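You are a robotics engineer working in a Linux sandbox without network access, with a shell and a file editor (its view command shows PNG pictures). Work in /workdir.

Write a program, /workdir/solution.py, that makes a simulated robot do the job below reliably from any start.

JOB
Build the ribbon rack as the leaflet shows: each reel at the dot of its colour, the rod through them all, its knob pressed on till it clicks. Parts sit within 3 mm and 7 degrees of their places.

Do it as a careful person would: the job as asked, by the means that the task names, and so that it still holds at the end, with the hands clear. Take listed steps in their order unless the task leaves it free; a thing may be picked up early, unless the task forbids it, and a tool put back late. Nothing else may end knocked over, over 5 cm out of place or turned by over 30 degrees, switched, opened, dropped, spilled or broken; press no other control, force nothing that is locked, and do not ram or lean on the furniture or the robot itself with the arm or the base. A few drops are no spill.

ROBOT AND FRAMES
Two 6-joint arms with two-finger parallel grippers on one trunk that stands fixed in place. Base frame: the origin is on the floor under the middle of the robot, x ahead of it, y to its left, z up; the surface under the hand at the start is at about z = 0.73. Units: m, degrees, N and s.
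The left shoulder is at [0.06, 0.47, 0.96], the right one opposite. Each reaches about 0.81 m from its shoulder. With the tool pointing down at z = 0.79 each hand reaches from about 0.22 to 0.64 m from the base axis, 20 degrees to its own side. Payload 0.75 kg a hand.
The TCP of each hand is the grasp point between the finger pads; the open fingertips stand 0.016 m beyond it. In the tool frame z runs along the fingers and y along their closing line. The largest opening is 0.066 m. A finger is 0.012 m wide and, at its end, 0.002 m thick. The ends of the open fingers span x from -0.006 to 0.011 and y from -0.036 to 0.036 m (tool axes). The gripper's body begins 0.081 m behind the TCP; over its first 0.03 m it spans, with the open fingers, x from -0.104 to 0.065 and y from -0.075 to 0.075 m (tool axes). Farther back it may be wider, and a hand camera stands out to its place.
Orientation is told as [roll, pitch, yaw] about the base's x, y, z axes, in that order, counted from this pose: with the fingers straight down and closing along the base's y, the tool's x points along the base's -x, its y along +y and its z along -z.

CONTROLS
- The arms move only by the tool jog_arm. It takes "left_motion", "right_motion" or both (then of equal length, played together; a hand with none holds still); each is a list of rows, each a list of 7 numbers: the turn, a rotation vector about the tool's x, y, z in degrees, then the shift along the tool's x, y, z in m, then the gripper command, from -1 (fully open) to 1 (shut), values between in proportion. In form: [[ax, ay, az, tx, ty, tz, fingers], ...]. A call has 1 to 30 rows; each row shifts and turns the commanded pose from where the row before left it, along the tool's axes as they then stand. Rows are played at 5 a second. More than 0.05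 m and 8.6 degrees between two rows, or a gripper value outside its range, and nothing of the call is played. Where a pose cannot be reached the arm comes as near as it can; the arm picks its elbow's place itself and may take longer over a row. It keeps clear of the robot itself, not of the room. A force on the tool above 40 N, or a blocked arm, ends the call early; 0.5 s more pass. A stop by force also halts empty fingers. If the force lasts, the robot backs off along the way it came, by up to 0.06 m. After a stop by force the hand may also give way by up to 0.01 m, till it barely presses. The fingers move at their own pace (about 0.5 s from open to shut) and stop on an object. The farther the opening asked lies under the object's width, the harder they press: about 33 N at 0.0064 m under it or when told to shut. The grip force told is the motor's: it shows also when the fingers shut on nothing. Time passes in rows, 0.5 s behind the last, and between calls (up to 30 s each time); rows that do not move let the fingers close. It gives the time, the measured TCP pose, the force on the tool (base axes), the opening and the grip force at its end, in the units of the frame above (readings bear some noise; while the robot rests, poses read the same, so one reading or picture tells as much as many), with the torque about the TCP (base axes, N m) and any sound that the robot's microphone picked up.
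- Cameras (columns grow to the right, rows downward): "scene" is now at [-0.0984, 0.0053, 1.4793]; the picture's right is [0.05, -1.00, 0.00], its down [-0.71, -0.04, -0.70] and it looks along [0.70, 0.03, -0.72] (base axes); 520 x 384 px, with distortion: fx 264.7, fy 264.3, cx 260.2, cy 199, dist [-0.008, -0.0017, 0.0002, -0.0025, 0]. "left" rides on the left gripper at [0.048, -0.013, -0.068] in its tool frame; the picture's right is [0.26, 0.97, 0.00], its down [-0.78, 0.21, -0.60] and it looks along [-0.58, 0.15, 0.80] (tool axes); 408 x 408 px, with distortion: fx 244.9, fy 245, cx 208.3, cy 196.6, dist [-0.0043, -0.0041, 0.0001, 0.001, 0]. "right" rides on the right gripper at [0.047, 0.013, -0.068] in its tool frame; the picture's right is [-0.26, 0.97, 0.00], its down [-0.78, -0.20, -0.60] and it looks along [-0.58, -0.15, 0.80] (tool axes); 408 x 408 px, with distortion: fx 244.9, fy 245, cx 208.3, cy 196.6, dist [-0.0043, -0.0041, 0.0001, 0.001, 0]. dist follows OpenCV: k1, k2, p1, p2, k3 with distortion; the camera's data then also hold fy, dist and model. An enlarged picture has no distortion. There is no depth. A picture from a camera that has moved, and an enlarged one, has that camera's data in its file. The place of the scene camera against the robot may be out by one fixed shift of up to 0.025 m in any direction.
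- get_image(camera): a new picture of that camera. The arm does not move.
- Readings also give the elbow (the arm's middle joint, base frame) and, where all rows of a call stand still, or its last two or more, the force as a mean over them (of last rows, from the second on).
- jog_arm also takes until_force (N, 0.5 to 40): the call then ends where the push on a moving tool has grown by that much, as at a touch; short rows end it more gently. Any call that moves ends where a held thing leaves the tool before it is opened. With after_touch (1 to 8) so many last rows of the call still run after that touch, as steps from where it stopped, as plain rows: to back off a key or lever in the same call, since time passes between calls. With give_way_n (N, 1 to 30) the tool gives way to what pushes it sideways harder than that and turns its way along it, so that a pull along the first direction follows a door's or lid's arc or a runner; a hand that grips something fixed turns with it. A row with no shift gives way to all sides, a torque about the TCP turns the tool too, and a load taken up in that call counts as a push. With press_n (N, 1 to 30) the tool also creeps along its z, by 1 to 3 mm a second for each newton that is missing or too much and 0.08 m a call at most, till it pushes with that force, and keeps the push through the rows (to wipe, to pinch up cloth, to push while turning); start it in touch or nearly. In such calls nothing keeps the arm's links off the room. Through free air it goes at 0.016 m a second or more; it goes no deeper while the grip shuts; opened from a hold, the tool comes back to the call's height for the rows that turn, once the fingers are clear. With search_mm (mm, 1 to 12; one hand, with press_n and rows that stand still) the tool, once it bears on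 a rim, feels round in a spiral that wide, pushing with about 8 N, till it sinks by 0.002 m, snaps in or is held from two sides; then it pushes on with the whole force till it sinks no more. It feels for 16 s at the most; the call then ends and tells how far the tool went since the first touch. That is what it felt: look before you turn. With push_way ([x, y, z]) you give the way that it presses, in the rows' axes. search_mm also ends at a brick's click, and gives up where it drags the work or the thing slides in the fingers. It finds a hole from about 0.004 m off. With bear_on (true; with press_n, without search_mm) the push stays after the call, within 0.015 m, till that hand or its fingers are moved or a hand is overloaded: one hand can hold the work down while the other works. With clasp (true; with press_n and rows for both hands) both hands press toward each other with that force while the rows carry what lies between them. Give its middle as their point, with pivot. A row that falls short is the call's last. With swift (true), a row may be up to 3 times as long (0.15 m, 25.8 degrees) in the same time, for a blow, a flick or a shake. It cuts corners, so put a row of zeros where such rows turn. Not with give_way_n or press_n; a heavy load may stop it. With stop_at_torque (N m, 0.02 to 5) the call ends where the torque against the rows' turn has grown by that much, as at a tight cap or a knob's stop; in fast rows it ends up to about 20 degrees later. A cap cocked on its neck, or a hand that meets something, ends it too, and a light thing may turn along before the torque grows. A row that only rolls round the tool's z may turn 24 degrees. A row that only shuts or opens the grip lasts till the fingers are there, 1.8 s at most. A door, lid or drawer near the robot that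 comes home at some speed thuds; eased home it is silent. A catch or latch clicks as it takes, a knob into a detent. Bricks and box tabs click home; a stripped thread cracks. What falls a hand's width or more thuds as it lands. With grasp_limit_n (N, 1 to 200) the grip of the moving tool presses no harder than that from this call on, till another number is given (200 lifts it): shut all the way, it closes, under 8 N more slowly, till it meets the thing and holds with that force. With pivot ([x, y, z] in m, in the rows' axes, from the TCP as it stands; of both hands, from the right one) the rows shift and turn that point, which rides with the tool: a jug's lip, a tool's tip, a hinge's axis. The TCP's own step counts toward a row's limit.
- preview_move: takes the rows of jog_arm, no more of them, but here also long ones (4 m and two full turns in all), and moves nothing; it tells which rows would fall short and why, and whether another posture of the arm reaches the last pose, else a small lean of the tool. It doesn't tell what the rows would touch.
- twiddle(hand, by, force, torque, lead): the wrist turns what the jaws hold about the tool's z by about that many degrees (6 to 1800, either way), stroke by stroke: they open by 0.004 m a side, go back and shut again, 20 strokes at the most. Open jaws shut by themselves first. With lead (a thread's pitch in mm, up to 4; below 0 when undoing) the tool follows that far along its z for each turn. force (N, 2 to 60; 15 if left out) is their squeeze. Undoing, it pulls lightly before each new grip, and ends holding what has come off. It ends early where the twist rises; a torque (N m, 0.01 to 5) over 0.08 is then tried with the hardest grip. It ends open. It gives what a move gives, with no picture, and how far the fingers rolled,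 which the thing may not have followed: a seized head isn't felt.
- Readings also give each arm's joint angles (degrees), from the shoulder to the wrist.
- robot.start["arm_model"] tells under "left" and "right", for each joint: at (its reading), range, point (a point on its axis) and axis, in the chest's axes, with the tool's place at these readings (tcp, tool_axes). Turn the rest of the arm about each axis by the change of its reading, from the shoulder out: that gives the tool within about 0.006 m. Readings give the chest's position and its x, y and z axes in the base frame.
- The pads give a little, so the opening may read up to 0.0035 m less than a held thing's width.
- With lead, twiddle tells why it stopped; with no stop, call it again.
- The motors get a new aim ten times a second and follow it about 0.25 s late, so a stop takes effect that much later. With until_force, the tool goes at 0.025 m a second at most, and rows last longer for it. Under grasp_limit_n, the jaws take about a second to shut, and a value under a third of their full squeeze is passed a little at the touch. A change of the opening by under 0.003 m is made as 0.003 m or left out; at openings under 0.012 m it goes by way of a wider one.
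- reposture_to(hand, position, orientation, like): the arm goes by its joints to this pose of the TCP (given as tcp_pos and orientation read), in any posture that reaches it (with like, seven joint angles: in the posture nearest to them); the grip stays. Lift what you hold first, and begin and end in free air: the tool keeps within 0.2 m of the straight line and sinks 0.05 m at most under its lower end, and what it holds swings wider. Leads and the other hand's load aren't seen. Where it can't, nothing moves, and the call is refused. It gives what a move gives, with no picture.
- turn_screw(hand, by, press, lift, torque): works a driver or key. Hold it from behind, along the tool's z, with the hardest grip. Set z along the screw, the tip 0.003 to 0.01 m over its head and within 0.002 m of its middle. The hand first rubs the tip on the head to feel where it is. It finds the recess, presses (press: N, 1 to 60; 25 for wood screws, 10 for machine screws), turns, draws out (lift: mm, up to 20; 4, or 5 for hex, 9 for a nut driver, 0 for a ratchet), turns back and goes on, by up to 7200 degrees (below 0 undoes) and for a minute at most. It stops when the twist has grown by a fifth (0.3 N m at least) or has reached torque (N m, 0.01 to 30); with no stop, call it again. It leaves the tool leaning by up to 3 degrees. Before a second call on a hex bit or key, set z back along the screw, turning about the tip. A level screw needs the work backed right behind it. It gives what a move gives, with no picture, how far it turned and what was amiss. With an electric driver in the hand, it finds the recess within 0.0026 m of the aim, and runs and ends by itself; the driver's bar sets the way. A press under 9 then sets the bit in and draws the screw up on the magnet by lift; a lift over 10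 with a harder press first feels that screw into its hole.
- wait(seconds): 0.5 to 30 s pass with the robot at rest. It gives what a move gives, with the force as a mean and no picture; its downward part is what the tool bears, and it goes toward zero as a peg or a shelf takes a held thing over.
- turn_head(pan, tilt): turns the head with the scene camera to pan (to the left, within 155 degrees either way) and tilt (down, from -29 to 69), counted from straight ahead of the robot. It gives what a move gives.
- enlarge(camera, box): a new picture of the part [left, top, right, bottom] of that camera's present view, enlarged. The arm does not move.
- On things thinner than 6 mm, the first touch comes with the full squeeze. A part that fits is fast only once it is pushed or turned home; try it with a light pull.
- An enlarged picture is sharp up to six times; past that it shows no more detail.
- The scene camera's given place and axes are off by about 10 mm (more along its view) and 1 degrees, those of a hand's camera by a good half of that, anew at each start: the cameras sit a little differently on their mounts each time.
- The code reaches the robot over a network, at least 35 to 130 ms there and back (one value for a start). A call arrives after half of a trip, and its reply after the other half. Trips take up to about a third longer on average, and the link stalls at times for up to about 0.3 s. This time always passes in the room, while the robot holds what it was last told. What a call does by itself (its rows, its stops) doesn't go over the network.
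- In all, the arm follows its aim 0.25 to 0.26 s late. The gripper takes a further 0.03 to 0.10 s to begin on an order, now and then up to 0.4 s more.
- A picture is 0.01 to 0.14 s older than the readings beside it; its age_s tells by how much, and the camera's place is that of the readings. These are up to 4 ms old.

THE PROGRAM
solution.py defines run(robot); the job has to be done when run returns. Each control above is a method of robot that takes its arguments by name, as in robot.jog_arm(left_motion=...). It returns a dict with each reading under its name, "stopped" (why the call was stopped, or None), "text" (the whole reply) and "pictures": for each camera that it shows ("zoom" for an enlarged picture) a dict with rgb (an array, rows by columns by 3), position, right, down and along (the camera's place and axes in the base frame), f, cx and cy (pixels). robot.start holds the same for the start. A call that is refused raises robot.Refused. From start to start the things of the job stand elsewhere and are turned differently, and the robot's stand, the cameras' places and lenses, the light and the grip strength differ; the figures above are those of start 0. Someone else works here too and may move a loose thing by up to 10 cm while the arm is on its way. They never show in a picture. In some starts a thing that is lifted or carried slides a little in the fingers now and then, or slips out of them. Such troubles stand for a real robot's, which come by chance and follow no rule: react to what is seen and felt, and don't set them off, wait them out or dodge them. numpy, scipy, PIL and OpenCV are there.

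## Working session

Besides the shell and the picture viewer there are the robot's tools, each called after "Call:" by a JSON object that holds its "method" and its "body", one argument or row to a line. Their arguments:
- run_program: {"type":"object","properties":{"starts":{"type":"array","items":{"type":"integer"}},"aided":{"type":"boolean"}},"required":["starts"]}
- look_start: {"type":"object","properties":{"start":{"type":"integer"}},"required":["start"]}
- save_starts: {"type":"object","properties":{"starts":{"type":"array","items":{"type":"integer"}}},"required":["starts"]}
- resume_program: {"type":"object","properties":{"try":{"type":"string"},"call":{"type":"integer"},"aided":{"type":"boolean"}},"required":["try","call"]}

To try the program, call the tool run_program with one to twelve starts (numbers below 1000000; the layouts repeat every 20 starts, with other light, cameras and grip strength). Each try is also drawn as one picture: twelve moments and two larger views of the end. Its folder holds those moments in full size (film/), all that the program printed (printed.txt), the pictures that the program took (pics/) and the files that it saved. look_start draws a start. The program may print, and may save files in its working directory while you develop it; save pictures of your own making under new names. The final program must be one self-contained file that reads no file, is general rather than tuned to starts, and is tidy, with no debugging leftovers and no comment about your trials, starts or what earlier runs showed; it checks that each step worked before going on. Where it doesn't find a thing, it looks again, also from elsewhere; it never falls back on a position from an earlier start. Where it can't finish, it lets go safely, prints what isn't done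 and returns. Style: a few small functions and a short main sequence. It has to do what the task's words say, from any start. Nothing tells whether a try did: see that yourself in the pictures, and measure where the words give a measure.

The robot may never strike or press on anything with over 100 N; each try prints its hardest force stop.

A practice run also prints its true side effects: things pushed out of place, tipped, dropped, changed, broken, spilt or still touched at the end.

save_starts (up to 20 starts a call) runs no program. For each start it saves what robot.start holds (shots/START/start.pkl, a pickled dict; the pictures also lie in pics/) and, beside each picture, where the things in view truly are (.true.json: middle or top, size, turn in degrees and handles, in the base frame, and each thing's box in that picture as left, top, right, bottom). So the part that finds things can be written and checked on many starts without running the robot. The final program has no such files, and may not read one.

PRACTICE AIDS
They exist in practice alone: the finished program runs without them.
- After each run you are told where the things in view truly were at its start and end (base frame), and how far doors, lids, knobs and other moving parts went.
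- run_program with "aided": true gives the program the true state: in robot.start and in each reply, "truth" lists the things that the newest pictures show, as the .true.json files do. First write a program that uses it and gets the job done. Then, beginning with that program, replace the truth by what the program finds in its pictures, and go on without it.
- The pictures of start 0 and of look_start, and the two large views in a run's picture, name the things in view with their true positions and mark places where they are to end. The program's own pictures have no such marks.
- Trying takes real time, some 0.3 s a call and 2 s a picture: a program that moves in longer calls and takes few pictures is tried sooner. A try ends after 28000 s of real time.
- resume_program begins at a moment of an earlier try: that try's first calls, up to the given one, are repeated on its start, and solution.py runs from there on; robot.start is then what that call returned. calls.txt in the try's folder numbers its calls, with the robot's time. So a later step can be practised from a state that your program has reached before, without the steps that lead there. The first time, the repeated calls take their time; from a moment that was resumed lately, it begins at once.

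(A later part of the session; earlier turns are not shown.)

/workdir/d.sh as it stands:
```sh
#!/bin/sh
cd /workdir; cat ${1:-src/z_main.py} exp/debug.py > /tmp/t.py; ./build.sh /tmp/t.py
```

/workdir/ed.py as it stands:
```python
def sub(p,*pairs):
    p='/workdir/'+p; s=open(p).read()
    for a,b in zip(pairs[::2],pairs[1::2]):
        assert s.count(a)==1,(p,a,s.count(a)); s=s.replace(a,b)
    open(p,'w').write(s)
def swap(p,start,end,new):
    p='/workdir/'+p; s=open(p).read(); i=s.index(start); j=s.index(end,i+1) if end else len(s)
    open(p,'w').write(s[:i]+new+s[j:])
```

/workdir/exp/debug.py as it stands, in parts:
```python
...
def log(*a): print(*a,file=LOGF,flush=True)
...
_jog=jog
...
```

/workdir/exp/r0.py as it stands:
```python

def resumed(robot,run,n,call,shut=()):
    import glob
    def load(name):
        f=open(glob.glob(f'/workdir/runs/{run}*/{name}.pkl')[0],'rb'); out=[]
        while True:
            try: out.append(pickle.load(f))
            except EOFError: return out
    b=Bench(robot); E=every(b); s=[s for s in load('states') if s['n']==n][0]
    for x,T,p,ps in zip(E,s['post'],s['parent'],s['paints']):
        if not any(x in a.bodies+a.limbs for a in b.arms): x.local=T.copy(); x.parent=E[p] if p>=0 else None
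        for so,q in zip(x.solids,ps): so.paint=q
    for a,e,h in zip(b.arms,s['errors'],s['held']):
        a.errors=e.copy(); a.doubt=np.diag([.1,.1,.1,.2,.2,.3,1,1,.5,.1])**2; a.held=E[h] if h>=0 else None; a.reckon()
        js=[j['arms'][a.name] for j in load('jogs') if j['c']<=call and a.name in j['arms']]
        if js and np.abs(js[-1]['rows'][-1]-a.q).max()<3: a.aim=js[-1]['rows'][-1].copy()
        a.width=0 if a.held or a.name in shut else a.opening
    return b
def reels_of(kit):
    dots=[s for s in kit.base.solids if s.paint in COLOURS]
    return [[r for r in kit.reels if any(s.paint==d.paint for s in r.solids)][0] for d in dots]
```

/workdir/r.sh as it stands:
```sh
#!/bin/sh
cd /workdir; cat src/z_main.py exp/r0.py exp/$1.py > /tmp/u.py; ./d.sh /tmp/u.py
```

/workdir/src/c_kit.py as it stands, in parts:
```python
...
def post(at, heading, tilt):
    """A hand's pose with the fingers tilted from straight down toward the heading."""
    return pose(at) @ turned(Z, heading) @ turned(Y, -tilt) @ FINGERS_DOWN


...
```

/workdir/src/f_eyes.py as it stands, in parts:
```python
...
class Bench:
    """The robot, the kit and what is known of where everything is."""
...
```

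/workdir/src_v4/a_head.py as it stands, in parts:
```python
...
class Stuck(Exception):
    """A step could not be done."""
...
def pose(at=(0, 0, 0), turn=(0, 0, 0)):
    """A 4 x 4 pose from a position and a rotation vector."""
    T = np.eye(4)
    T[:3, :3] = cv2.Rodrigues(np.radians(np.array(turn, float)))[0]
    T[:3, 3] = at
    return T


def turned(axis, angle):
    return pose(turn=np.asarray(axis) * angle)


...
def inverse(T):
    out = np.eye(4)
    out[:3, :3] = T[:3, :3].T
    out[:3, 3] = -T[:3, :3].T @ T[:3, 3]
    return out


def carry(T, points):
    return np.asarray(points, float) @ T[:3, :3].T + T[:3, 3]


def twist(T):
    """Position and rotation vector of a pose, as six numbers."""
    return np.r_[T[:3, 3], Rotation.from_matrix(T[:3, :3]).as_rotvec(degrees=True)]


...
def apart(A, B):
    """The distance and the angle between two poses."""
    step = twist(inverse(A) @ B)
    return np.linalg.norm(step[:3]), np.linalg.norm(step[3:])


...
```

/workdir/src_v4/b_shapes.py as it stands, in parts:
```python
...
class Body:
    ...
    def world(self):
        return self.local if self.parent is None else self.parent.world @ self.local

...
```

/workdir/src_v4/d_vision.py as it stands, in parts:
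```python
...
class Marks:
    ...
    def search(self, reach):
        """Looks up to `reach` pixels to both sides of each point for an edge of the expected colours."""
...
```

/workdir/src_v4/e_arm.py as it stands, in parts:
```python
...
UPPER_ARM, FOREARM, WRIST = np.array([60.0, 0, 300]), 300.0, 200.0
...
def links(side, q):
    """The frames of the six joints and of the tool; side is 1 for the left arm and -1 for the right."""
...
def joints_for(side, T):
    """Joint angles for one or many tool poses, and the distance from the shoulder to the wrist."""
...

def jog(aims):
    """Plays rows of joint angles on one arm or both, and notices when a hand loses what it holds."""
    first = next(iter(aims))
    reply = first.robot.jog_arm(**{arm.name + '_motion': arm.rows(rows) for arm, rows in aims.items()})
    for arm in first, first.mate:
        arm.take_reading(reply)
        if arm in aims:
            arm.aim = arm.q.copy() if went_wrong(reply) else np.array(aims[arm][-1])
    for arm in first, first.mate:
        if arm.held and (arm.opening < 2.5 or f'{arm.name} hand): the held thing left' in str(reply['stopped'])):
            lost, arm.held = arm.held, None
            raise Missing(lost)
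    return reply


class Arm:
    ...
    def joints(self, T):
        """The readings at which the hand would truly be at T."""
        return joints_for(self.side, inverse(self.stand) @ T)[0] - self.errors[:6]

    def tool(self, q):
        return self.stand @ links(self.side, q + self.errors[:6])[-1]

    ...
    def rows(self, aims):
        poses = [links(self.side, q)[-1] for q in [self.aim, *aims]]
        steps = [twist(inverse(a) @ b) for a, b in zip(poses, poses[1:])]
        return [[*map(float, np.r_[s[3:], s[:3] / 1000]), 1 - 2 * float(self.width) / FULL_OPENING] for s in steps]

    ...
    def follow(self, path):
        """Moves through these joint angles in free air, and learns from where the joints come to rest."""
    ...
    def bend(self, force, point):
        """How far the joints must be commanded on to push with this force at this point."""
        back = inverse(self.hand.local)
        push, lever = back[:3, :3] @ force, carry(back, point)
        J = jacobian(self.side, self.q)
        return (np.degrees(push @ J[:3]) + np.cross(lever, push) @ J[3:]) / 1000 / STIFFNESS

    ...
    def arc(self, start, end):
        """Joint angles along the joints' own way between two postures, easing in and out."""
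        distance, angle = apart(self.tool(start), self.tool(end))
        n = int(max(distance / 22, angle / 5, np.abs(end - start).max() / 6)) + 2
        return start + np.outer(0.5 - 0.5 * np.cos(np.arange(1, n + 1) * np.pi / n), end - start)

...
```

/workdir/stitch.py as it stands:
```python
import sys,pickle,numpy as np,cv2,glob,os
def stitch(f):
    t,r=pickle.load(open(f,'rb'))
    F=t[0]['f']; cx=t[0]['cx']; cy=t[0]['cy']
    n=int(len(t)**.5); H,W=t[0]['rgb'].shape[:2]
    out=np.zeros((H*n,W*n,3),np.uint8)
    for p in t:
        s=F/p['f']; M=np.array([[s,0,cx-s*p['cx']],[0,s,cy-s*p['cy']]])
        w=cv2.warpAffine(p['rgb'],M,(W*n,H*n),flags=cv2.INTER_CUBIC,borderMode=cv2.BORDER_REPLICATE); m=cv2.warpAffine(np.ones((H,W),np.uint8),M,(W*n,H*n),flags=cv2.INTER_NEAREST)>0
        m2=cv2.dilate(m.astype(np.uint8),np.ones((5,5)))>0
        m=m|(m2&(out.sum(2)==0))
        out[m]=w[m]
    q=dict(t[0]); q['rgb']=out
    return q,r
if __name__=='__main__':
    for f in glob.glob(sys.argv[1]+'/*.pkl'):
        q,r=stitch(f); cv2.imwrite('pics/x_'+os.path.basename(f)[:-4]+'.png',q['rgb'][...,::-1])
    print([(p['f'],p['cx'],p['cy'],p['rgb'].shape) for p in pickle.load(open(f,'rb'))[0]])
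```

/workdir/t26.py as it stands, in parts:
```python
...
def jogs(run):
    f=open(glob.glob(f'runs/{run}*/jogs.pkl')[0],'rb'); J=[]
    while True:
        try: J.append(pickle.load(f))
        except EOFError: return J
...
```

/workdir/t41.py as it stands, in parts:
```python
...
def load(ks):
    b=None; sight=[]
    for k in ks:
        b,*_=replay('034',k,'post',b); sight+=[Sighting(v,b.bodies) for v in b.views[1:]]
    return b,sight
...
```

```bash
cd /workdir && cat t26.py | head -30; cat > t50.py <<'EOF'
from t26 import *
import glob,os
for run in sorted(os.path.basename(p) for p in glob.glob('runs/0[23]*') if os.path.exists(p+'/jogs.pkl')):
  try: J=jogs(run)
  except Exception as e: continue
  for j in J:
    if len(j['arms'])==2:
        out=[]
        for n,a in j['arms'].items():
            s=1 if n=='left' else -1; L=links(s,a['q'])[-1]; A=links(s,a['rows'][-1])[-1]; A0=links(s,a['aim0'])[-1]
            if apart(A,L)[0]>15: out.append('%s tcp %s lag %.0f/%.0f dq %s F %s'%(n[0],L[:3,3].round(0),*apart(A,L),(a['rows'][-1]-a['q']).round(1),np.array(a['force']).round(0)))
        if out: print(run,j['c'],'t %.1f'%j['t'],' | '.join(out))
EOF
python3 t50.py; grep -h -A1 "both c" runs/035_start39/log.txt | tail -30
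```

```text
from dev import *
def jogs(run):
    f=open(glob.glob(f'runs/{run}*/jogs.pkl')[0],'rb'); J=[]
    while True:
        try: J.append(pickle.load(f))
        except EOFError: return J
if __name__=='__main__':
    b,arm,free,s=replay('029',206,'post'); rail=b.kit.rails[1]
    print(twist(rail.local), twist(arm.hand.within(rail)))
    for j in jogs('029'):
        if 905<=j['c']<=917:
            for n,a in j['arms'].items():
                T=arm.tool(a['q']); print(j['c'],j['who'][2:5],len(a['rows']),'tip in rail',carry(inverse(rail.world)@T,(2.8,0,16)),'yaxis',(inverse(rail.world)@T)[:3,1],'open',a['opening'],'lag',a['rows'][-1]-a['q'],a['force'])
    print(a['q'])
027_start5 717 t 972.6 l tcp [482. 132. 811.] lag 44/4 dq [ 4.4  0.5 -0.6  1.9  0.3 -0.1] F [-1. 15.  2.] | r tcp [ 492. -122.  812.] lag 42/4 dq [ 4.2 -0.1 -0.2  1.6  0.7 -0.3] F [ -0. -14.   0.]
027_start5 719 t 976.4 l tcp [483. 132. 810.] lag 62/5 dq [ 6.2  0.3 -0.8  2.6  0.4 -0.1] F [ 2. 21.  2.] | r tcp [ 493. -122.  813.] lag 61/6 dq [ 6.1 -0.1 -0.4  1.9  0.9 -0. ] F [  0. -22.   1.]
027_start5 721 t 980.0 l tcp [483. 131. 811.] lag 77/6 dq [ 7.6  0.1 -0.7  3.   0.3  0.1] F [ 0. 23.  1.] | r tcp [ 493. -122.  813.] lag 76/7 dq [ 7.6 -0.1 -0.6  2.   1.1 -0.1] F [  0. -24.  -0.]
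028_start5 5 t 984.6 l tcp [483. 130. 811.] lag 76/6 dq [ 7.4 -0.2 -0.7  3.1  0.6  0.2] F [ 0. 23.  1.] | r tcp [ 493. -122.  814.] lag 76/7 dq [ 7.6 -0.2 -0.5  2.   0.9  0.1] F [ -0. -25.   1.]
028_start5 8 t 988.7 l tcp [482. 129. 811.] lag 84/7 dq [ 8.2 -0.2 -0.8  3.6  0.5 -0.2] F [-0.  0. -0.] | r tcp [ 493. -121.  813.] lag 84/8 dq [ 8.5 -0.3 -0.6  2.3  1.1 -0.1] F [-1.  1. -0.]
028_start5 11 t 993.1 l tcp [482. 129. 811.] lag 92/8 dq [ 9.  -0.3 -0.8  3.8  0.6 -0. ] F [-1.  0. -0.] | r tcp [ 493. -120.  814.] lag 93/9 dq [ 9.3 -0.4 -0.6  2.   1.1  0.4] F [ 1.  1. -1.]
028_start5 14 t 996.9 l tcp [481. 128. 811.] lag 91/8 dq [ 9.  -0.3 -0.9  3.6  0.6  0.2] F [0. 1. 0.] | r tcp [ 492. -120.  813.] lag 92/9 dq [ 9.1 -0.3 -0.8  2.4  1.5 -0.2] F [-1.  0. -0.]
028_start5 17 t 1000.7 l tcp [481. 128. 811.] lag 103/9 dq [10.1 -0.3 -1.1  3.8  0.6  0. ] F [0. 1. 1.] | r tcp [ 491. -119.  814.] lag 102/10 dq [10.2 -0.3 -0.9  2.1  1.3  0.1] F [ 2.  2. -1.]
028_start5 20 t 1004.6 l tcp [480. 127. 812.] lag 114/10 dq [11.2 -0.3 -1.1  4.7  0.5 -0.5] F [0. 1. 1.] | r tcp [ 490. -117.  813.] lag 112/11 dq [11.2 -0.4 -1.   2.5  1.6 -0. ] F [ 1.  1. -0.]
028_start5 23 t 1008.4 l tcp [480. 127. 811.] lag 114/10 dq [11.2 -0.3 -1.1  4.7  0.7 -0. ] F [-1.  1.  0.] | r tcp [ 489. -116.  815.] lag 110/11 dq [11.  -0.3 -1.   2.3  1.4  0.2] F [ 1.  1. -1.]
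029_start21 833 t 1103.0 l tcp [464. 115. 813.] lag 40/4 dq [ 4.1  0.3 -0.6  1.6  0.1 -0.4] F [-2. 17.  3.] | r tcp [ 461. -131.  808.] lag 37/4 dq [ 4.   0.4 -0.3  1.2  0.6  0.2] F [ -1. -15.   2.]
029_start21 835 t 1105.3 l tcp [465. 114. 813.] lag 54/4 dq [ 5.4  0.2 -0.5  1.9  0.2  0.3] F [-1. 20.  3.] | r tcp [ 462. -131.  808.] lag 52/5 dq [ 5.5  0.3 -0.5  1.3  0.8  0.1] F [ -1. -20.   1.]
030_start26 765 t 920.8 l tcp [473.  79. 801.] lag 49/4 dq [ 4.6  0.4 -0.5  2.2 -0.1 -0.2] F [-1. 18.  2.] | r tcp [ 474. -162.  805.] lag 40/4 dq [ 4.4  0.4 -0.2  1.   0.4  0. ] F [ -1. -16.   4.]
030_start26 767 t 923.1 l tcp [473.  79. 800.] lag 65/5 dq [ 6.2  0.3 -0.8  2.2  0.2  0.5] F [-2. 21.  5.] | r tcp [ 474. -162.  805.] lag 54/5 dq [ 5.9  0.4 -0.3  1.4  0.7  0. ] F [ -2. -22.   2.]
030_start26 769 t 926.0 l tcp [472.  77. 801.] lag 79/6 dq [ 7.5  0.3 -0.8  2.7  0.   0.3] F [-1.  0.  1.] | r tcp [ 474. -162.  804.] lag 68/7 dq [ 7.3  0.4 -0.4  1.9  1.  -0.1] F [ 0. -1.  0.]
033_start81 969 t 1251.3 l tcp [469. 116. 810.] lag 39/4 dq [ 4.   0.3 -0.3  1.1  0.4  0.2] F [-2. 15.  3.] | r tcp [ 464. -134.  809.] lag 43/4 dq [ 4.6  0.4 -0.4  1.5  0.6 -0.1] F [ -3. -16.   1.]
033_start81 971 t 1253.7 l tcp [469. 116. 811.] lag 52/5 dq [ 5.5  0.3 -0.5  1.4  0.7  0.4] F [-2. 20.  1.] | r tcp [ 464. -133.  809.] lag 57/6 dq [ 6.   0.4 -0.5  1.7  0.9  0.1] F [ -2. -21.   2.]
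034_start30 1308 t 2045.5 l tcp [475. 113. 804.] lag 45/4 dq [ 4.4  0.4 -0.5  2.   0.4 -0.2] F [-3. 18.  3.] | r tcp [ 476. -134.  803.] lag 41/4 dq [ 4.3  0.5 -0.4  1.   0.6 -0.1] F [ -4. -18.   6.]
034_start30 1310 t 2047.8 l tcp [475. 112. 804.] lag 60/5 dq [ 5.9  0.2 -0.5  2.6  0.2 -0.2] F [-2. 22.  3.] | r tcp [ 477. -134.  803.] lag 55/5 dq [ 5.8  0.3 -0.3  1.7  0.6 -0.2] F [ -3. -23.   4.]
034_start30 1312 t 2050.2 l tcp [474. 110. 804.] lag 73/6 dq [ 7.2  0.2 -0.7  2.8  0.5 -0.1] F [ 0. 23.  1.] | r tcp [ 477. -133.  803.] lag 69/7 dq [ 7.1  0.3 -0.3  1.9  1.  -0.4] F [ -0. -22.   2.]
035_start28 779 t 1003.4 l tcp [533. 116. 812.] lag 57/5 dq [ 5.2  0.4 -0.5  2.2 -0.1 -0.2] F [-3. 18.  3.] | r tcp [ 523. -130.  798.] lag 49/4 dq [ 4.8  0.3 -0.2  1.3  0.3 -0.1] F [ -2. -17.   2.]
035_start28 781 t 1005.7 l tcp [533. 116. 813.] lag 76/6 dq [ 6.9  0.3 -0.5  3.  -0.  -0.2] F [-3. 24.  3.] | r tcp [ 523. -130.  797.] lag 67/6 dq [ 6.5  0.3 -0.2  1.8  0.4  0.1] F [ -2. -22.   2.]
035_start28 783 t 1008.6 l tcp [533. 115. 813.] lag 94/7 dq [ 8.5  0.2 -0.5  3.6 -0.1 -0.1] F [-0. -1. -0.] | r tcp [ 522. -130.  798.] lag 84/7 dq [ 8.2  0.4 -0.4  2.3  0.6 -0.1] F [-1. -1.  1.]
035_start32 761 t 1069.3 l tcp [476. 154. 814.] lag 43/4 dq [ 4.4  0.5 -0.6  1.8  0.1  0.1] F [-1. 16.  4.] | r tcp [465. -92. 813.] lag 39/4 dq [ 4.   0.2 -0.2  1.4  0.6 -0.2] F [ -0. -15.   2.]
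035_start39 969 t 1330.4 l tcp [513. 194. 800.] lag 43/4 dq [ 4.6  0.3 -0.1  1.1  0.4 -0.2] F [-2. 16.  4.] | r tcp [535. -50. 807.] lag 59/4 dq [ 5.2 -0.1  0.4  2.2 -0.8 -0.6] F [ -7. -20.   4.]
035_start39 971 t 1332.8 l tcp [513. 195. 800.] lag 59/6 dq [ 6.3  0.3 -0.3  1.3  0.6 -0.1] F [-3. 20.  4.] | r tcp [535. -49. 807.] lag 79/6 dq [ 6.9 -0.2  0.4  2.9 -0.7 -1. ] F [ -6. -22.   3.]
035_start39 973 t 1335.7 l tcp [512. 195. 800.] lag 74/7 dq [ 7.8  0.2 -0.4  1.8  0.6 -0.3] F [-2.  0.  4.] | r tcp [535. -49. 807.] lag 98/7 dq [ 8.6 -0.3  0.4  3.6 -0.8 -0.5] F [-1.  0.  1.]
035_start39 975 t 1338.3 l tcp [512. 195. 800.] lag 92/9 dq [ 9.8  0.2 -0.6  1.9  0.8  0.6] F [-2.  1.  0.] | r tcp [534. -49. 807.] lag 122/10 dq [10.6  0.2 -1.5  2.1  0.7  0.6] F [ 0. -0.  2.]
   both c969 [-1.9, 16.0, 3.8] [-6.9, -20.1, 3.6] None None
   both c970 [-2.5, 2.0, 3.9] [-4.6, -5.3, 4.4] None None
   both c971 [-3.0, 20.0, 3.7] [-6.5, -22.3, 2.7] None None
   both c972 [-5.8, 5.3, 4.5] [-6.9, -6.8, 3.2] None None
   TEXT 973 stopped in row 3 (right hand): the arm was blocked; the commanded pose is now the measured one
   both c973 [-2.4, 0.5, 3.5] [-0.9, 0.0, 1.1] None stopped in row 3 (right hand): the arm was blocked; the commanded pose is now the measured one
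   both c974 [-3.9, 3.2, 3.9] [-2.7, -4.0, 6.6] None None
   TEXT 975 stopped in row 3 (right hand): the arm was blocked; the commanded pose is now the measured one
   both c975 [-2.3, 0.7, 0.0] [0.3, -0.1, 1.9] None stopped in row 3 (right hand): the arm was blocked; the commanded pose is now the measured one
   both c976 [-1.9, 0.7, 4.0] [-3.4, -2.9, 1.9] None None
Traceback (most recent call last):
```

```bash
cd /workdir && sed -n 960,980p runs/035_start39/calls.txt | cut -c1-260; cat runs/035_start39/printed.txt | tail -20 | cut -c1-300; cat exp/r4.py | head -40
```

```text
960 1320.0 s jog_arm
961 1321.0 s jog_arm
962 1322.0 s jog_arm
963 1323.0 s jog_arm
964 1324.0 s jog_arm
965 1326.6 s jog_arm
966 1326.7 s get_image
967 1326.8 s enlarge
968 1326.9 s enlarge
969 1330.4 s jog_arm
970 1331.6 s jog_arm
971 1332.8 s jog_arm
972 1334.0 s jog_arm
973 1335.7 s jog_arm
974 1336.8 s jog_arm
975 1338.3 s jog_arm
976 1339.5 s jog_arm
977 1340.8 s jog_arm
978 1342.8 s jog_arm
979 1345.2 s jog_arm
    if not any(job.attempt() for _ in range(4)):
               ~~~~~~~~~~~^^
  File "solution.py", line 1370, in attempt
    done = self.lower(self)
  File "solution.py", line 1477, in press_on_knob
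    replies = [jog({a: rests[a] + np.outer((0.31, 0.62, 1), bends[a]) for a in bench.arms}),
               ~~~^^^^^^^^^^^^^^^^^^^^^^^^^^^^^^^^^^^^^^^^^^^^^^^^^^^^^^^^^^^^^^^^^^^^^^^^^
  File "solution.py", line 1760, in jog
    r=_jog(aims); who=[sys._getframe(k).f_code.co_name for k in range(1,6) ]
  File "solution.py", line 765, in jog
    reply = first.robot.jog_arm(**{arm.name + '_motion': arm.rows(rows) for arm, rows in aims.items()})
  File "solution.py", line 1750, in f
    CALLS[0]+=1; r=getattr(s.r,n)(**k)
                   ~~~~~~~~~~~~~~^^^^^
           ~~~~~~~~~~~~^^
Refused: row 3 steps farther than a row can; nothing moved
def run(robot):
    np.set_printoptions(precision=2)
    bench=Bench(robot); L,R=bench.arms
    for a in bench.arms: a.width=0
    P=(L.hand.local[:3,3]+R.hand.local[:3,3])/2; axis=np.array([-0.0175,1,0]); P[2]=799
    rest=[a.aim.copy() for a in bench.arms]
    def say(w,r):
        for a in bench.arms:
            B=a.hand.local[:3,:3].T; J=jacobian(a.side,a.q)
            tau=np.degrees(B@a.force@J[:3])/1000+B@np.array(r[a.name+'_ft_torque'])@J[3:]
            log(w,a.name[0],'lag',a.aim-a.q,'tau',tau,'dq',a.q-rest[a.side<0])
    for push in (0,3,6,9,12,14,9,3):
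        r=move_both(bench,[q+a.bend(-a.side*push*axis,P) for q,a in zip(rest,bench.arms)]); 
        r=robot.wait(seconds=1)
        for a in bench.arms: a.take_reading(r)
        say('push %2d'%push,r)
```

```bash
cd /workdir && cp -r src src_v5 && python3 - <<'EOF'
from ed import *
sub('src/e_arm.py','''def jog(aims):
    """Plays rows of joint angles on one arm or both, and notices when a hand loses what it holds."""
    first = next(iter(aims))
    reply = first.robot.jog_arm(**{arm.name + '_motion': arm.rows(rows) for arm, rows in aims.items()})
''','''def jog(aims, **manner):
    """Plays rows of joint angles on one arm or both, and notices when a hand loses what it holds."""
    first = next(iter(aims))
    try:
        reply = first.robot.jog_arm(**{arm.name + '_motion': arm.rows(rows) for arm, rows in aims.items()}, **manner)
    except first.robot.Refused as refusal:
        raise Stuck(f'a move was refused ({refusal})') from None
''')
sub('exp/debug.py','def jog(aims):','def jog(aims,**kw):','r=_jog(aims);','r=_jog(aims,**kw);')
EOF
cat > exp/r6.py <<'EOF'
def run(robot):
    bench=resumed(robot,'035_start39',218,968,shut=('left',)); kit=bench.kit; L,R=bench.arms; knob=kit.knob
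    axis=(kit.base.world@turned(Z,180))[:3,1]
    log('axis',axis*100,'held',L.held,R.held and R.held.name)
    def go(aims,**kw):
        t0=T[0]; r=jog(aims,**kw); T[0]=r['t']
        log(kw,'dt %.1f'%(r['t']-t0),[ '%s lag %.0f tcp %s F %s'%(a.name[0],apart(a.tool(aims[a][-1]),a.tool(a.q))[0],a.tool(a.q)[:3,3],np.array(r[a.name+'_wrist_force'])) for a in aims],r.get('heard'),r['stopped'])
        return r
    T=[0]
    for push,shares in ((14,(.33,.66,1,1)),(24,(.25,.5,.75,1,1)),(28,(.25,.5,.75,1,1)),(32,(.25,.5,.75,1,1)),(36,(.25,.5,.75,1,1))):
        rests = {a: a.aim for a in bench.arms}
        bends = {a: a.bend(axis*(-push if a is R else push), knob.world[:3, 3]) for a in bench.arms}
        log('push',push)
        go({a: rests[a] + np.outer(shares, bends[a]) for a in bench.arms},swift=True)
        go({a: np.linspace(a.aim, rests[a], 5)[1:] for a in bench.arms})
EOF
./r.sh r6
```

```text
(no output)
```

Call:
{"method": "resume_program", "body": {
  "try": "035_start39",
  "call": 968
}}

```text
start 39: the program ran to its end; ended at 1344 s after 14 calls; force stops 0; side effects: rr rod is still touched; rr knob is still touched; picture: runs/036_start39/film.png
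truly, at the start (base frame, m): ribbon rack base middle [0.549, 0.09, 0.759], turned 102.0 degrees; rack end middle [0.409, -0.196, 0.766], turned -89.0 degrees; rack end middle [0.41, -0.286, 0.766], turned -89.0 degrees; rack divider middle [0.573, -0.143, 0.766], turned -89.0 degrees; rack divider middle [0.573, -0.191, 0.766], turned -89.0 degrees; rack divider middle [0.574, -0.239, 0.766], turned -89.0 degrees; rack divider middle [0.575, -0.287, 0.766], turned -89.0 degrees; rack divider middle [0.575, -0.335, 0.766], turned -89.0 degrees; ribbon reel middle [0.431, 0.36, 0.767], turned 1.0 degrees; ribbon reel middle [0.557, 0.286, 0.767], turned 1.0 degrees; ribbon reel middle [0.43, 0.435, 0.767], turned 1.0 degrees; ribbon reel middle [0.555, 0.436, 0.767], turned 1.0 degrees; ribbon reel middle [0.432, 0.285, 0.767], turned 1.0 degrees; ribbon reel middle [0.556, 0.361, 0.767], turned 1.0 degrees; reel rod middle [0.424, 0.054, 0.755], turned -179.0 degrees; guide rail middle [0.377, 0.054, 0.75], turned -89.0 degrees
truly, at the end (base frame, m): ribbon rack base middle [0.528, 0.075, 0.759], turned 94.0 degrees; rack end middle [0.521, 0.176, 0.786], turned -86.0 degrees; rack end middle [0.536, -0.026, 0.786], turned 94.0 degrees; rack divider middle [0.523, 0.143, 0.786], turned -86.0 degrees; rack divider middle [0.526, 0.109, 0.786], turned -86.0 degrees; rack divider middle [0.528, 0.075, 0.786], turned -86.0 degrees; rack divider middle [0.531, 0.041, 0.786], turned -86.0 degrees; rack divider middle [0.533, 0.008, 0.786], turned -86.0 degrees; ribbon reel middle [0.533, -0.01, 0.799], turned 4.0 degrees; ribbon reel middle [0.532, 0.023, 0.799], turned 4.0 degrees; ribbon reel middle [0.529, 0.058, 0.799], turned 4.0 degrees; ribbon reel middle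 [0.527, 0.093, 0.799], turned 4.0 degrees; ribbon reel middle [0.523, 0.126, 0.799], turned 4.0 degrees; ribbon reel middle [0.521, 0.16, 0.799], turned 4.0 degrees; reel rod middle [0.529, 0.077, 0.798], turned -176.0 degrees; guide rail middle [0.377, 0.054, 0.75], turned -89.0 degrees
```

```bash
cd /workdir && cat runs/036_start39/log.txt | cut -c1-330
```

```text
axis [  8.0 -99.7  -0.0] held None knob
push 14
   both c5 [-1.5, 16.3, 3.7] [-6.7, -18.8, 2.1] None None
{'swift': True} dt 1330.2 ['l lag 43 tcp [500.6 211.5 805.3] F [-1.5 16.3  3.7]', 'r lag 61 tcp [519.2 -39.3 808.4] F [ -6.7 -18.8   2.1]'] None None
   both c6 [-2.2, 2.4, 3.0] [-2.0, -2.2, 0.9] None None
{} dt 1.4 ['l lag 5 tcp [500.4 212.5 805.8] F [-2.2  2.4  3.0]', 'r lag 7 tcp [519.1 -39.0 808.4] F [-2.0 -2.2  0.9]'] None None
push 24
   TEXT 7 stopped in row 5 (right hand): the arm was blocked; the commanded pose is now the measured one
   both c7 [-1.5, 0.5, 0.6] [-0.9, -0.5, 0.7] None stopped in row 5 (right hand): the arm was blocked; the commanded pose is now the measured one
{'swift': True} dt 1.7 ['l lag 75 tcp [500.5 212.8 806.1] F [-1.5  0.5  0.6]', 'r lag 100 tcp [518.7 -38.8 808.1] F [-0.9 -0.5  0.7]'] None stopped in row 5 (right hand): the arm was blocked; the commanded pose is now the measured one
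   both c8 [-3.5, 4.0, 5.6] [-3.1, -4.6, 3.8] None None
{} dt 1.4 ['l lag 5 tcp [500.8 212.7 805.6] F [-3.5  4.0  5.6]', 'r lag 7 tcp [519.0 -38.6 808.1] F [-3.1 -4.6  3.8]'] None None
push 28
   TEXT 9 stopped in row 5 (right hand): the arm was blocked; the commanded pose is now the measured one
   both c9 [-2.1, 1.6, 0.0] [-0.1, -0.9, 0.4] None stopped in row 5 (right hand): the arm was blocked; the commanded pose is now the measured one
{'swift': True} dt 1.7 ['l lag 87 tcp [500.6 212.8 806.0] F [-2.1  1.6  0.0]', 'r lag 115 tcp [518.8 -38.4 808.4] F [-0.1 -0.9  0.4]'] None stopped in row 5 (right hand): the arm was blocked; the commanded pose is now the measured one
   both c10 [-3.6, 2.5, 5.2] [-1.9, -4.1, 4.2] None None
{} dt 1.4 ['l lag 5 tcp [500.8 212.7 805.6] F [-3.6  2.5  5.2]', 'r lag 7 tcp [519.1 -38.4 808.1] F [-1.9 -4.1  4.2]'] None None
push 32
   TEXT 11 heard: snap | stopped in row 5 (right hand): the arm was blocked; the commanded pose is now the measured one
   both c11 [-1.9, -0.6, 2.8] [-0.6, 0.2, -0.6] snap stopped in row 5 (right hand): the arm was blocked; the commanded pose is now the measured one
{'swift': True} dt 1.6 ['l lag 98 tcp [500.4 212.0 805.8] F [-1.9 -0.6  2.8]', 'r lag 130 tcp [518.1 -37.8 808.2] F [-0.6  0.2 -0.6]'] snap stopped in row 5 (right hand): the arm was blocked; the commanded pose is now the measured one
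   both c12 [-2.4, 1.7, 4.7] [-2.6, -1.9, 2.6] None None
{} dt 1.4 ['l lag 4 tcp [500.7 211.8 805.5] F [-2.4  1.7  4.7]', 'r lag 6 tcp [518.1 -37.8 808.2] F [-2.6 -1.9  2.6]'] None None
push 36
   TEXT 13 stopped in row 5 (right hand): the arm was blocked; the commanded pose is now the measured one
   both c13 [-0.6, 0.8, 1.4] [0.6, 0.2, 0.8] None stopped in row 5 (right hand): the arm was blocked; the commanded pose is now the measured one
{'swift': True} dt 1.6 ['l lag 110 tcp [500.4 211.9 805.6] F [-0.6  0.8  1.4]', 'r lag 145 tcp [517.6 -36.8 808.4] F [0.6 0.2 0.8]'] None stopped in row 5 (right hand): the arm was blocked; the commanded pose is now the measured one
   both c14 [-0.7, 0.9, 3.0] [-2.0, -0.7, 0.8] None None
{} dt 1.4 ['l lag 4 tcp [500.8 211.3 805.6] F [-0.7  0.9  3.0]', 'r lag 6 tcp [517.9 -37.3 808.4] F [-2.0 -0.7  0.8]'] None None
END c14 1366s
```

```bash
cd /workdir
cat > exp/r7.py <<'EOF'
def run(robot):
    import json
    bench=Bench(robot); L,R=bench.arms
    R.follow(R.arc(R.q,R.joints(post((330,-520,1020),-20,10))))
    L.follow(L.arc(L.q,L.joints(post((400,150,900),0,20))))
    out=[]; here=links(1,L.aim)[-1]
    for y,z,(h,t) in product((-150,-75,0,75,150,225,300,400),(810,870,940,1010),((0,0),(0,40),(0,70),(-50,45),(50,45),(-90,50),(90,30),(-130,30))):
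        P=[post((x,y,z),h,t)@pose(WRIST*Z) for x in np.arange(340,59,-10)]
        if P[0][2,3]<745: continue
        steps=[twist(inverse(a)@b) for a,b in zip([here]+P,P)]
        try: r=robot.preview_move(left_motion=[[*map(float,np.r_[s[3:],s[:3]/1000]),-1] for s in steps]); text=r['text']
        except robot.Refused as e: text='REFUSED '+str(e)
        out.append((y,z,h,t,text))
    json.dump(out,open('previews.json','w'))
EOF
./r.sh r7
```

```text
(no output)
```

Call:
{"method": "run_program", "body": {
  "starts": [4]
}}

```text
start 4: the program ran to its end; ended at 28 s after 134 calls; force stops 0; side effects: none; picture: runs/037_start4/film.png
truly, at the start (base frame, m): ribbon rack base middle [0.443, 0.025, 0.759], turned -99.0 degrees; rack end middle [0.31, -0.247, 0.766], turned -90.0 degrees; rack end middle [0.31, -0.337, 0.766], turned -90.0 degrees; rack divider middle [0.475, -0.198, 0.766], turned -90.0 degrees; rack divider middle [0.475, -0.246, 0.766], turned -90.0 degrees; rack divider middle [0.475, -0.294, 0.766], turned -90.0 degrees; rack divider middle [0.475, -0.342, 0.766], turned -90.0 degrees; rack divider middle [0.474, -0.39, 0.766], turned -90.0 degrees; ribbon reel middle [0.342, 0.308, 0.767], turned 0.0 degrees; ribbon reel middle [0.467, 0.233, 0.767], turned 0.0 degrees; ribbon reel middle [0.343, 0.383, 0.767], turned 0.0 degrees; ribbon reel middle [0.467, 0.383, 0.767], turned 0.0 degrees; ribbon reel middle [0.342, 0.233, 0.767], turned 0.0 degrees; ribbon reel middle [0.467, 0.308, 0.767], turned 0.0 degrees; reel rod middle [0.33, 0.002, 0.755], turned 180.0 degrees; guide rail middle [0.283, 0.003, 0.75], turned -90.0 degrees
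truly, at the end (base frame, m): ribbon rack base middle [0.443, 0.025, 0.759], turned -99.0 degrees; rack end middle [0.31, -0.247, 0.766], turned -90.0 degrees; rack end middle [0.31, -0.337, 0.766], turned -90.0 degrees; rack divider middle [0.475, -0.198, 0.766], turned -90.0 degrees; rack divider middle [0.475, -0.246, 0.766], turned -90.0 degrees; rack divider middle [0.475, -0.294, 0.766], turned -90.0 degrees; rack divider middle [0.475, -0.342, 0.766], turned -90.0 degrees; rack divider middle [0.474, -0.39, 0.766], turned -90.0 degrees; ribbon reel middle [0.342, 0.308, 0.767], turned 0.0 degrees; ribbon reel middle [0.467, 0.233, 0.767], turned 0.0 degrees; ribbon reel middle [0.343, 0.383, 0.767], turned 0.0 degrees; ribbon reel middle [0.467, 0.383, 0.767], turned 0.0 degrees; ribbon reel middle [0.342, 0.233, 0.767], turned 0.0 degrees; ribbon reel middle [0.467, 0.308, 0.767], turned 0.0 degrees; reel rod middle [0.33, 0.002, 0.755], turned 180.0 degrees; guide rail middle [0.283, 0.003, 0.75], turned -90.0 degrees
```

```bash
cd /workdir && python3 - <<'EOF'
import json
P=json.load(open('runs/037_start4/previews.json'))
print(len(P))
for p in P[::14]: print(p[:4],p[4][:600].replace('\n',' | '),'\n')
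EOF
```

```text
128
[-150, 870, 0, 70] left hand would fall short: row 1, 2, 3, 4, 5, 6, 7, 8, 9, 10, 11, 12, 13, 14, 15, 16, 17, 18, 19, 20, 21, 22, 23, 24, 25, 26, 27, 28, 29 (row 1: joint 2 at its end (1 is at the shoulder); short by 0.103 m and 15.0 degrees; no clear posture reaches the last pose from here) 

[-150, 1010, 90, 30] left hand would fall short: row 1, 2, 3, 4, 5, 6, 7, 8, 9, 10, 11, 12, 13, 14, 15, 16, 17, 18, 19, 20, 21, 22, 23, 24, 25, 26, 27, 28, 29 (row 1: joint 2 at its end (1 is at the shoulder); short by 0.068 m and 28.0 degrees; no clear posture reaches the last pose from here) 

[-75, 1010, 50, 45] left hand would fall short: row 1, 2 (row 1: joint 2 at its end (1 is at the shoulder); short by 0.007 m and 3.0 degrees; another posture of the arm reaches the last pose) 

[0, 1010, 0, 70] every row is in reach 

[75, 1010, 0, 0] left hand would fall short: row 17, 18, 19, 20, 21, 22, 23, 24, 25, 26, 27, 28, 29 (row 17: the arm would meet the robot's body; short by 0.011 m and 0.0 degrees; no clear posture reaches the last pose from here) 

[150, 940, 90, 30] left hand would fall short: row 11, 12, 13, 14, 15, 16, 17, 18, 19, 20, 21, 22, 23, 24, 25, 26, 27, 28, 29 (row 11: the arm would meet the robot's body; short by 0.01 m and 0.0 degrees; no clear posture reaches the last pose from here) 

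[225, 940, 50, 45] left hand would fall short: row 19, 20, 21, 22, 23, 24, 25, 26, 27, 28, 29 (row 19: the arm would meet the robot's body; short by 0.009 m and 0.0 degrees; no clear posture reaches the last pose from here) 

[300, 940, 0, 70] every row is in reach 

[400, 870, 0, 70] left hand would fall short: row 1, 2, 3, 4, 5, 6, 7, 8, 9, 10, 11, 12, 13, 14, 15, 16, 17, 18, 19, 20, 21, 22, 23, 24, 25, 26, 27, 28, 29 (row 1: joint 6 at its end (1 is at the shoulder); short by 0.011 m and 2.0 degrees; no clear posture reaches the last pose from here) 

[400, 1010, 90, 30] left hand would fall short: row 13, 14, 15, 16, 17, 18, 19, 20, 21, 22, 23, 24, 25, 26, 27, 28, 29 (row 13: the arm would meet the robot's body; short by 0.012 m and 0.0 degrees; no clear posture reaches the last pose from here) 
```

```bash
cd /workdir && cat > t51.py <<'EOF'
from dev import *
import json,re
P=json.load(open('runs/037_start4/previews.json'))
xs=np.arange(340,59,-10)
for y,z,h,t,text in P:
    m=re.search(r'\(row (\d+): ([^;]*);',text)
    if m and 'body' in m[2]:
        x=xs[int(m[1])-1]; T=post((x,y,z),h,t)@pose(WRIST*Z); q=joints_for(1,T)[0]; L=links(1,q)
        print('body wrist',(x,y,z),'h,t',h,t,'tcp',T[:3,3].round(0),'brk',carry(T,(-100,0,-110)).round(0),'cam',carry(T,(60,0,-80)).round(0),'elb',L[2][:3,3].round(0),q.round(0))
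    elif not m: print('   free',(y,z,h,t))
EOF
python3 t51.py
```

```text
body wrist (np.int64(150), 0, 870) h,t 0 70 tcp [338.   0. 802.] brk [269.   0. 933.] cam [242.   0. 773.] elb [ 112.  199. 1092.] [ 79.  53.  84. -84.  68. 134.]
body wrist (np.int64(140), 0, 940) h,t 0 40 tcp [269.   0. 787.] brk [274.   0. 935.] cam [171.   0. 810.] elb [ 102.  224. 1136.] [ 80.  43.  87. -51.  54. 113.]
   free (0, 940, 0, 70)
body wrist (np.int64(160), 0, 940) h,t -50 45 tcp [ 251. -108.  799.] brk [ 246. -103.  947.] cam [187. -33. 813.] elb [ 112.  224. 1134.] [ 78.  44.  86. -68.  21.  87.]
body wrist (np.int64(160), 0, 940) h,t 50 45 tcp [251. 108. 799.] brk [246. 103. 947.] cam [187.  33. 813.] elb [ 112.  224. 1134.] [ 78.  44.  86. -34.  83. 143.]
body wrist (np.int64(230), 0, 940) h,t -90 50 tcp [ 230. -153.  811.] brk [ 230. -133.  959.] cam [230. -53. 817.] elb [ 149.  225. 1121.] [ 70.  47.  80.  73.  16. -86.]
body wrist (np.int64(240), 0, 940) h,t 90 30 tcp [240. 100. 767.] brk [240. 132. 912.] cam [240.   8. 806.] elb [ 154.  225. 1118.] [ 69.  48.  79. -10.  82. 163.]
body wrist (np.int64(280), 0, 940) h,t -130 30 tcp [216. -77. 767.] brk [ 195. -101.  912.] cam [275.  -6. 806.] elb [ 174.  226. 1106.] [ 65.  50.  73.  37.  49. -88.]
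body wrist (np.int64(180), 0, 1010) h,t 0 0 tcp [180.   0. 810.] brk [280.   0. 920.] cam [120.   0. 890.] elb [ 116.  249. 1164.] [76. 37. 84. -0. 59. 76.]
   free (0, 1010, 0, 40)
   free (0, 1010, 0, 70)
   free (0, 1010, -50, 45)
   free (0, 1010, 50, 45)
   free (0, 1010, -90, 50)
body wrist (np.int64(210), 0, 1010) h,t 90 30 tcp [210. 100. 837.] brk [210. 132. 982.] cam [210.   8. 876.] elb [ 131.  248. 1159.] [ 72.  38.  81.  -9.  89. 165.]
body wrist (np.int64(260), 0, 1010) h,t -130 30 tcp [196. -77. 837.] brk [ 175. -101.  982.] cam [255.  -6. 876.] elb [ 155.  246. 1146.] [ 67.  41.  76.  34.  54. -81.]
body wrist (np.int64(150), 75, 870) h,t 0 70 tcp [338.  75. 802.] brk [269.  75. 933.] cam [242.  75. 773.] elb [ 117.  222. 1130.] [ 77.  45. 105. -91.  66. 148.]
body wrist (np.int64(140), 75, 940) h,t 0 40 tcp [269.  75. 787.] brk [274.  75. 935.] cam [171.  75. 810.] elb [ 103.  257. 1175.] [ 79.  34. 108. -59.  47. 124.]
   free (75, 940, 0, 70)
body wrist (np.int64(160), 75, 940) h,t -50 45 tcp [251. -33. 799.] brk [246. -28. 947.] cam [187.  42. 813.] elb [ 114.  258. 1174.] [  76.   34.  107. -100.   18.  119.]
body wrist (np.int64(160), 75, 940) h,t 50 45 tcp [251. 183. 799.] brk [246. 178. 947.] cam [187. 108. 813.] elb [ 114.  258. 1174.] [ 76.  34. 107. -37.  73. 148.]
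body wrist (np.int64(230), 75, 940) h,t -90 50 tcp [230. -78. 811.] brk [230. -58. 959.] cam [230.  22. 817.] elb [ 151.  260. 1163.] [  67.   37.  101.  107.   18. -123.]
body wrist (np.int64(240), 75, 940) h,t 90 30 tcp [240. 175. 767.] brk [240. 207. 912.] cam [240.  83. 806.] elb [ 156.  260. 1161.] [ 66.  38. 100. -13.  71. 163.]
body wrist (np.int64(280), 75, 940) h,t -130 30 tcp [216.  -2. 767.] brk [195. -26. 912.] cam [275.  69. 806.] elb [ 176.  261. 1151.] [  61.   40.   95.   44.   43. -101.]
body wrist (np.int64(180), 75, 1010) h,t 0 0 tcp [180.  75. 810.] brk [280.  75. 920.] cam [120.  75. 890.] elb [ 114.  294. 1204.] [ 73.  26. 105.  -0.  50.  73.]
   free (75, 1010, 0, 40)
   free (75, 1010, 0, 70)
   free (75, 1010, -50, 45)
   free (75, 1010, 50, 45)
   free (75, 1010, -90, 50)
body wrist (np.int64(210), 75, 1010) h,t 90 30 tcp [210. 175. 837.] brk [210. 207. 982.] cam [210.  83. 876.] elb [ 127.  292. 1200.] [ 69.  27. 102. -10.  79. 164.]
body wrist (np.int64(270), 75, 1010) h,t -130 30 tcp [206.  -2. 837.] brk [185. -26. 982.] cam [265.  69. 876.] elb [ 156.  289. 1187.] [ 62.  31.  95.  38.  49. -93.]
body wrist (np.int64(150), 150, 870) h,t 0 70 tcp [338. 150. 802.] brk [269. 150. 933.] cam [242. 150. 773.] elb [ 124.  242. 1154.] [ 74.  39. 122. -98.  66. 160.]
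body wrist (np.int64(140), 150, 940) h,t 0 40 tcp [269. 150. 787.] brk [274. 150. 935.] cam [171. 150. 810.] elb [ 105.  290. 1203.] [ 76.  26. 125. -70.  42. 136.]
   free (150, 940, 0, 70)
body wrist (np.int64(160), 150, 940) h,t 50 45 tcp [251. 258. 799.] brk [246. 253. 947.] cam [187. 183. 813.] elb [ 116.  291. 1201.] [ 73.  27. 124. -41.  65. 153.]
body wrist (np.int64(230), 150, 940) h,t -90 50 tcp [230.  -3. 811.] brk [230.  17. 959.] cam [230.  97. 817.] elb [ 154.  294. 1192.] [  62.   29.  118.  121.   25. -143.]
body wrist (np.int64(240), 150, 940) h,t 90 30 tcp [240. 250. 767.] brk [240. 282. 912.] cam [240. 158. 806.] elb [ 159.  294. 1190.] [ 61.  30. 117. -16.  61. 162.]
body wrist (np.int64(280), 150, 940) h,t -130 30 tcp [216.  73. 767.] brk [195.  49. 912.] cam [275. 144. 806.] elb [ 179.  296. 1182.] [  55.   32.  111.   50.   39. -115.]
body wrist (np.int64(180), 150, 1010) h,t 0 0 tcp [180. 150. 810.] brk [280. 150. 920.] cam [120. 150. 890.] elb [ 109.  339. 1232.] [ 69.  16. 122.   0.  42.  69.]
   free (150, 1010, 0, 40)
   free (150, 1010, 0, 70)
   free (150, 1010, -50, 45)
   free (150, 1010, 50, 45)
   free (150, 1010, -90, 50)
body wrist (np.int64(210), 150, 1010) h,t 90 30 tcp [210. 250. 837.] brk [210. 282. 982.] cam [210. 158. 876.] elb [ 123.  337. 1228.] [ 65.  17. 119. -13.  71. 162.]
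body wrist (np.int64(270), 150, 1010) h,t -130 30 tcp [206.  73. 837.] brk [185.  49. 982.] cam [265. 144. 876.] elb [ 151.  331. 1217.] [  57.   21.  112.   42.   45. -103.]
body wrist (np.int64(150), 225, 870) h,t 0 70 tcp [338. 225. 802.] brk [269. 225. 933.] cam [242. 225. 773.] elb [ 137.  259. 1168.] [  70.   36.  137. -108.   68.  173.]
body wrist (np.int64(140), 225, 940) h,t 0 40 tcp [269. 225. 787.] brk [274. 225. 935.] cam [171. 225. 810.] elb [ 109.  321. 1223.] [ 72.  20. 141. -84.  38. 149.]
   free (225, 940, 0, 70)
body wrist (np.int64(160), 225, 940) h,t 50 45 tcp [251. 333. 799.] brk [246. 328. 947.] cam [187. 258. 813.] elb [ 120.  322. 1221.] [ 68.  20. 139. -48.  57. 158.]
body wrist (np.int64(230), 225, 940) h,t -90 50 tcp [230.  72. 811.] brk [230.  92. 959.] cam [230. 172. 817.] elb [ 158.  328. 1213.] [  55.   23.  132.  125.   32. -153.]
body wrist (np.int64(240), 225, 940) h,t 90 30 tcp [240. 325. 767.] brk [240. 357. 912.] cam [240. 233. 806.] elb [ 164.  329. 1211.] [ 54.  24. 131. -22.  52. 161.]
body wrist (np.int64(280), 225, 940) h,t -130 30 tcp [216. 148. 767.] brk [195. 124. 912.] cam [275. 219. 806.] elb [ 184.  332. 1203.] [  48.   26.  125.   54.   37. -129.]
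body wrist (np.int64(180), 225, 1010) h,t 0 0 tcp [180. 225. 810.] brk [280. 225. 920.] cam [120. 225. 890.] elb [ 101.  385. 1251.] [ 64.   7. 137.  -0.  37.  64.]
   free (225, 1010, 0, 40)
   free (225, 1010, 0, 70)
   free (225, 1010, 50, 45)
   free (225, 1010, -90, 50)
body wrist (np.int64(210), 225, 1010) h,t 90 30 tcp [210. 325. 837.] brk [210. 357. 982.] cam [210. 233. 876.] elb [ 114.  381. 1248.] [ 59.   9. 134. -17.  65. 159.]
body wrist (np.int64(270), 225, 1010) h,t -130 30 tcp [206. 148. 837.] brk [185. 124. 982.] cam [265. 219. 876.] elb [ 143.  373. 1238.] [  49.   13.  126.   45.   45. -114.]
body wrist (np.int64(140), 300, 940) h,t 0 40 tcp [269. 300. 787.] brk [274. 300. 935.] cam [171. 300. 810.] elb [ 117.  349. 1235.] [  65.   15.  155. -103.   37.  164.]
   free (300, 940, 0, 70)
body wrist (np.int64(160), 300, 940) h,t -50 45 tcp [251. 192. 799.] brk [246. 197. 947.] cam [187. 267. 813.] elb [ 129.  352. 1234.] [  60.   15.  153. -168.   34.  177.]
body wrist (np.int64(160), 300, 940) h,t 50 45 tcp [251. 408. 799.] brk [246. 403. 947.] cam [187. 333. 813.] elb [ 129.  352. 1234.] [ 60.  15. 153. -61.  50. 166.]
body wrist (np.int64(230), 300, 940) h,t -90 50 tcp [230. 147. 811.] brk [230. 167. 959.] cam [230. 247. 817.] elb [ 167.  363. 1226.] [  45.   18.  144.  121.   39. -160.]
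body wrist (np.int64(240), 300, 940) h,t 90 30 tcp [240. 400. 767.] brk [240. 432. 912.] cam [240. 308. 806.] elb [ 171.  365. 1225.] [ 43.  19. 143. -31.  44. 161.]
body wrist (np.int64(280), 300, 940) h,t -130 30 tcp [216. 223. 767.] brk [195. 199. 912.] cam [275. 294. 806.] elb [ 190.  369. 1218.] [  38.   21.  137.   55.   37. -142.]
body wrist (np.int64(180), 300, 1010) h,t 0 0 tcp [180. 300. 810.] brk [280. 300. 920.] cam [120. 300. 890.] elb [  87.  432. 1262.] [ 55.  -3. 150.  -0.  33.  55.]
   free (300, 1010, 0, 40)
   free (300, 1010, 0, 70)
body wrist (np.int64(130), 300, 1010) h,t 50 45 tcp [221. 408. 869.] brk [ 216.  403. 1017.] cam [157. 333. 883.] elb [  70.  446. 1265.] [ 68.  -7. 155. -44.  65. 149.]
   free (300, 1010, -90, 50)
body wrist (np.int64(210), 300, 1010) h,t 90 30 tcp [210. 400. 837.] brk [210. 432. 982.] cam [210. 308. 876.] elb [ 100.  425. 1260.] [ 49.   0. 146. -23.  59. 155.]
body wrist (np.int64(270), 300, 1010) h,t -130 30 tcp [206. 223. 837.] brk [185. 199. 982.] cam [265. 294. 876.] elb [ 132.  412. 1252.] [  39.    6.  137.   44.   46. -125.]
body wrist (np.int64(180), 400, 940) h,t 50 45 tcp [271. 508. 799.] brk [266. 503. 947.] cam [207. 433. 813.] elb [ 167.  407. 1240.] [ 30.  13. 165. -97.  45. 176.]
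body wrist (np.int64(230), 400, 940) h,t -90 50 tcp [230. 247. 811.] brk [230. 267. 959.] cam [230. 347. 817.] elb [ 183.  419. 1236.] [  22.   14.  156.  104.   47. -168.]
body wrist (np.int64(240), 400, 940) h,t 90 30 tcp [240. 500. 767.] brk [240. 532. 912.] cam [240. 408. 806.] elb [ 186.  421. 1234.] [ 21.  15. 154. -54.  35. 162.]
body wrist (np.int64(280), 400, 940) h,t -130 30 tcp [216. 323. 767.] brk [195. 299. 912.] cam [275. 394. 806.] elb [ 200.  425. 1228.] [  18.   17.  146.   47.   39. -156.]
body wrist (np.int64(190), 400, 1010) h,t 0 0 tcp [190. 400. 810.] brk [290. 400. 920.] cam [130. 400. 890.] elb [  52.  474. 1266.] [ 28. -13. 162.   0.  31.  28.]
body wrist (np.int64(100), 400, 1010) h,t 0 40 tcp [229. 400. 857.] brk [ 234.  400. 1005.] cam [131. 400. 880.] elb [  10.  558. 1249.] [ 60. -31. 173. -69.  37. 118.]
body wrist (np.int64(90), 400, 1010) h,t 0 70 tcp [278. 400. 942.] brk [ 209.  400. 1073.] cam [182. 400. 913.] elb [  17.  571. 1246.] [ 67. -32. 174. -95.  60. 139.]
body wrist (np.int64(150), 400, 1010) h,t 50 45 tcp [241. 508. 869.] brk [ 236.  503. 1017.] cam [177. 433. 883.] elb [  22.  500. 1262.] [ 38. -20. 168. -63.  53. 137.]
   free (400, 1010, -90, 50)
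body wrist (np.int64(220), 400, 1010) h,t 90 30 tcp [220. 500. 837.] brk [220. 532. 982.] cam [220. 408. 876.] elb [  76.  463. 1265.] [ 24.  -8. 156. -36.  51. 142.]
body wrist (np.int64(270), 400, 1010) h,t -130 30 tcp [206. 323. 837.] brk [185. 299. 982.] cam [265. 394. 876.] elb [ 114.  452. 1261.] [  18.   -1.  147.   36.   51. -139.]
```

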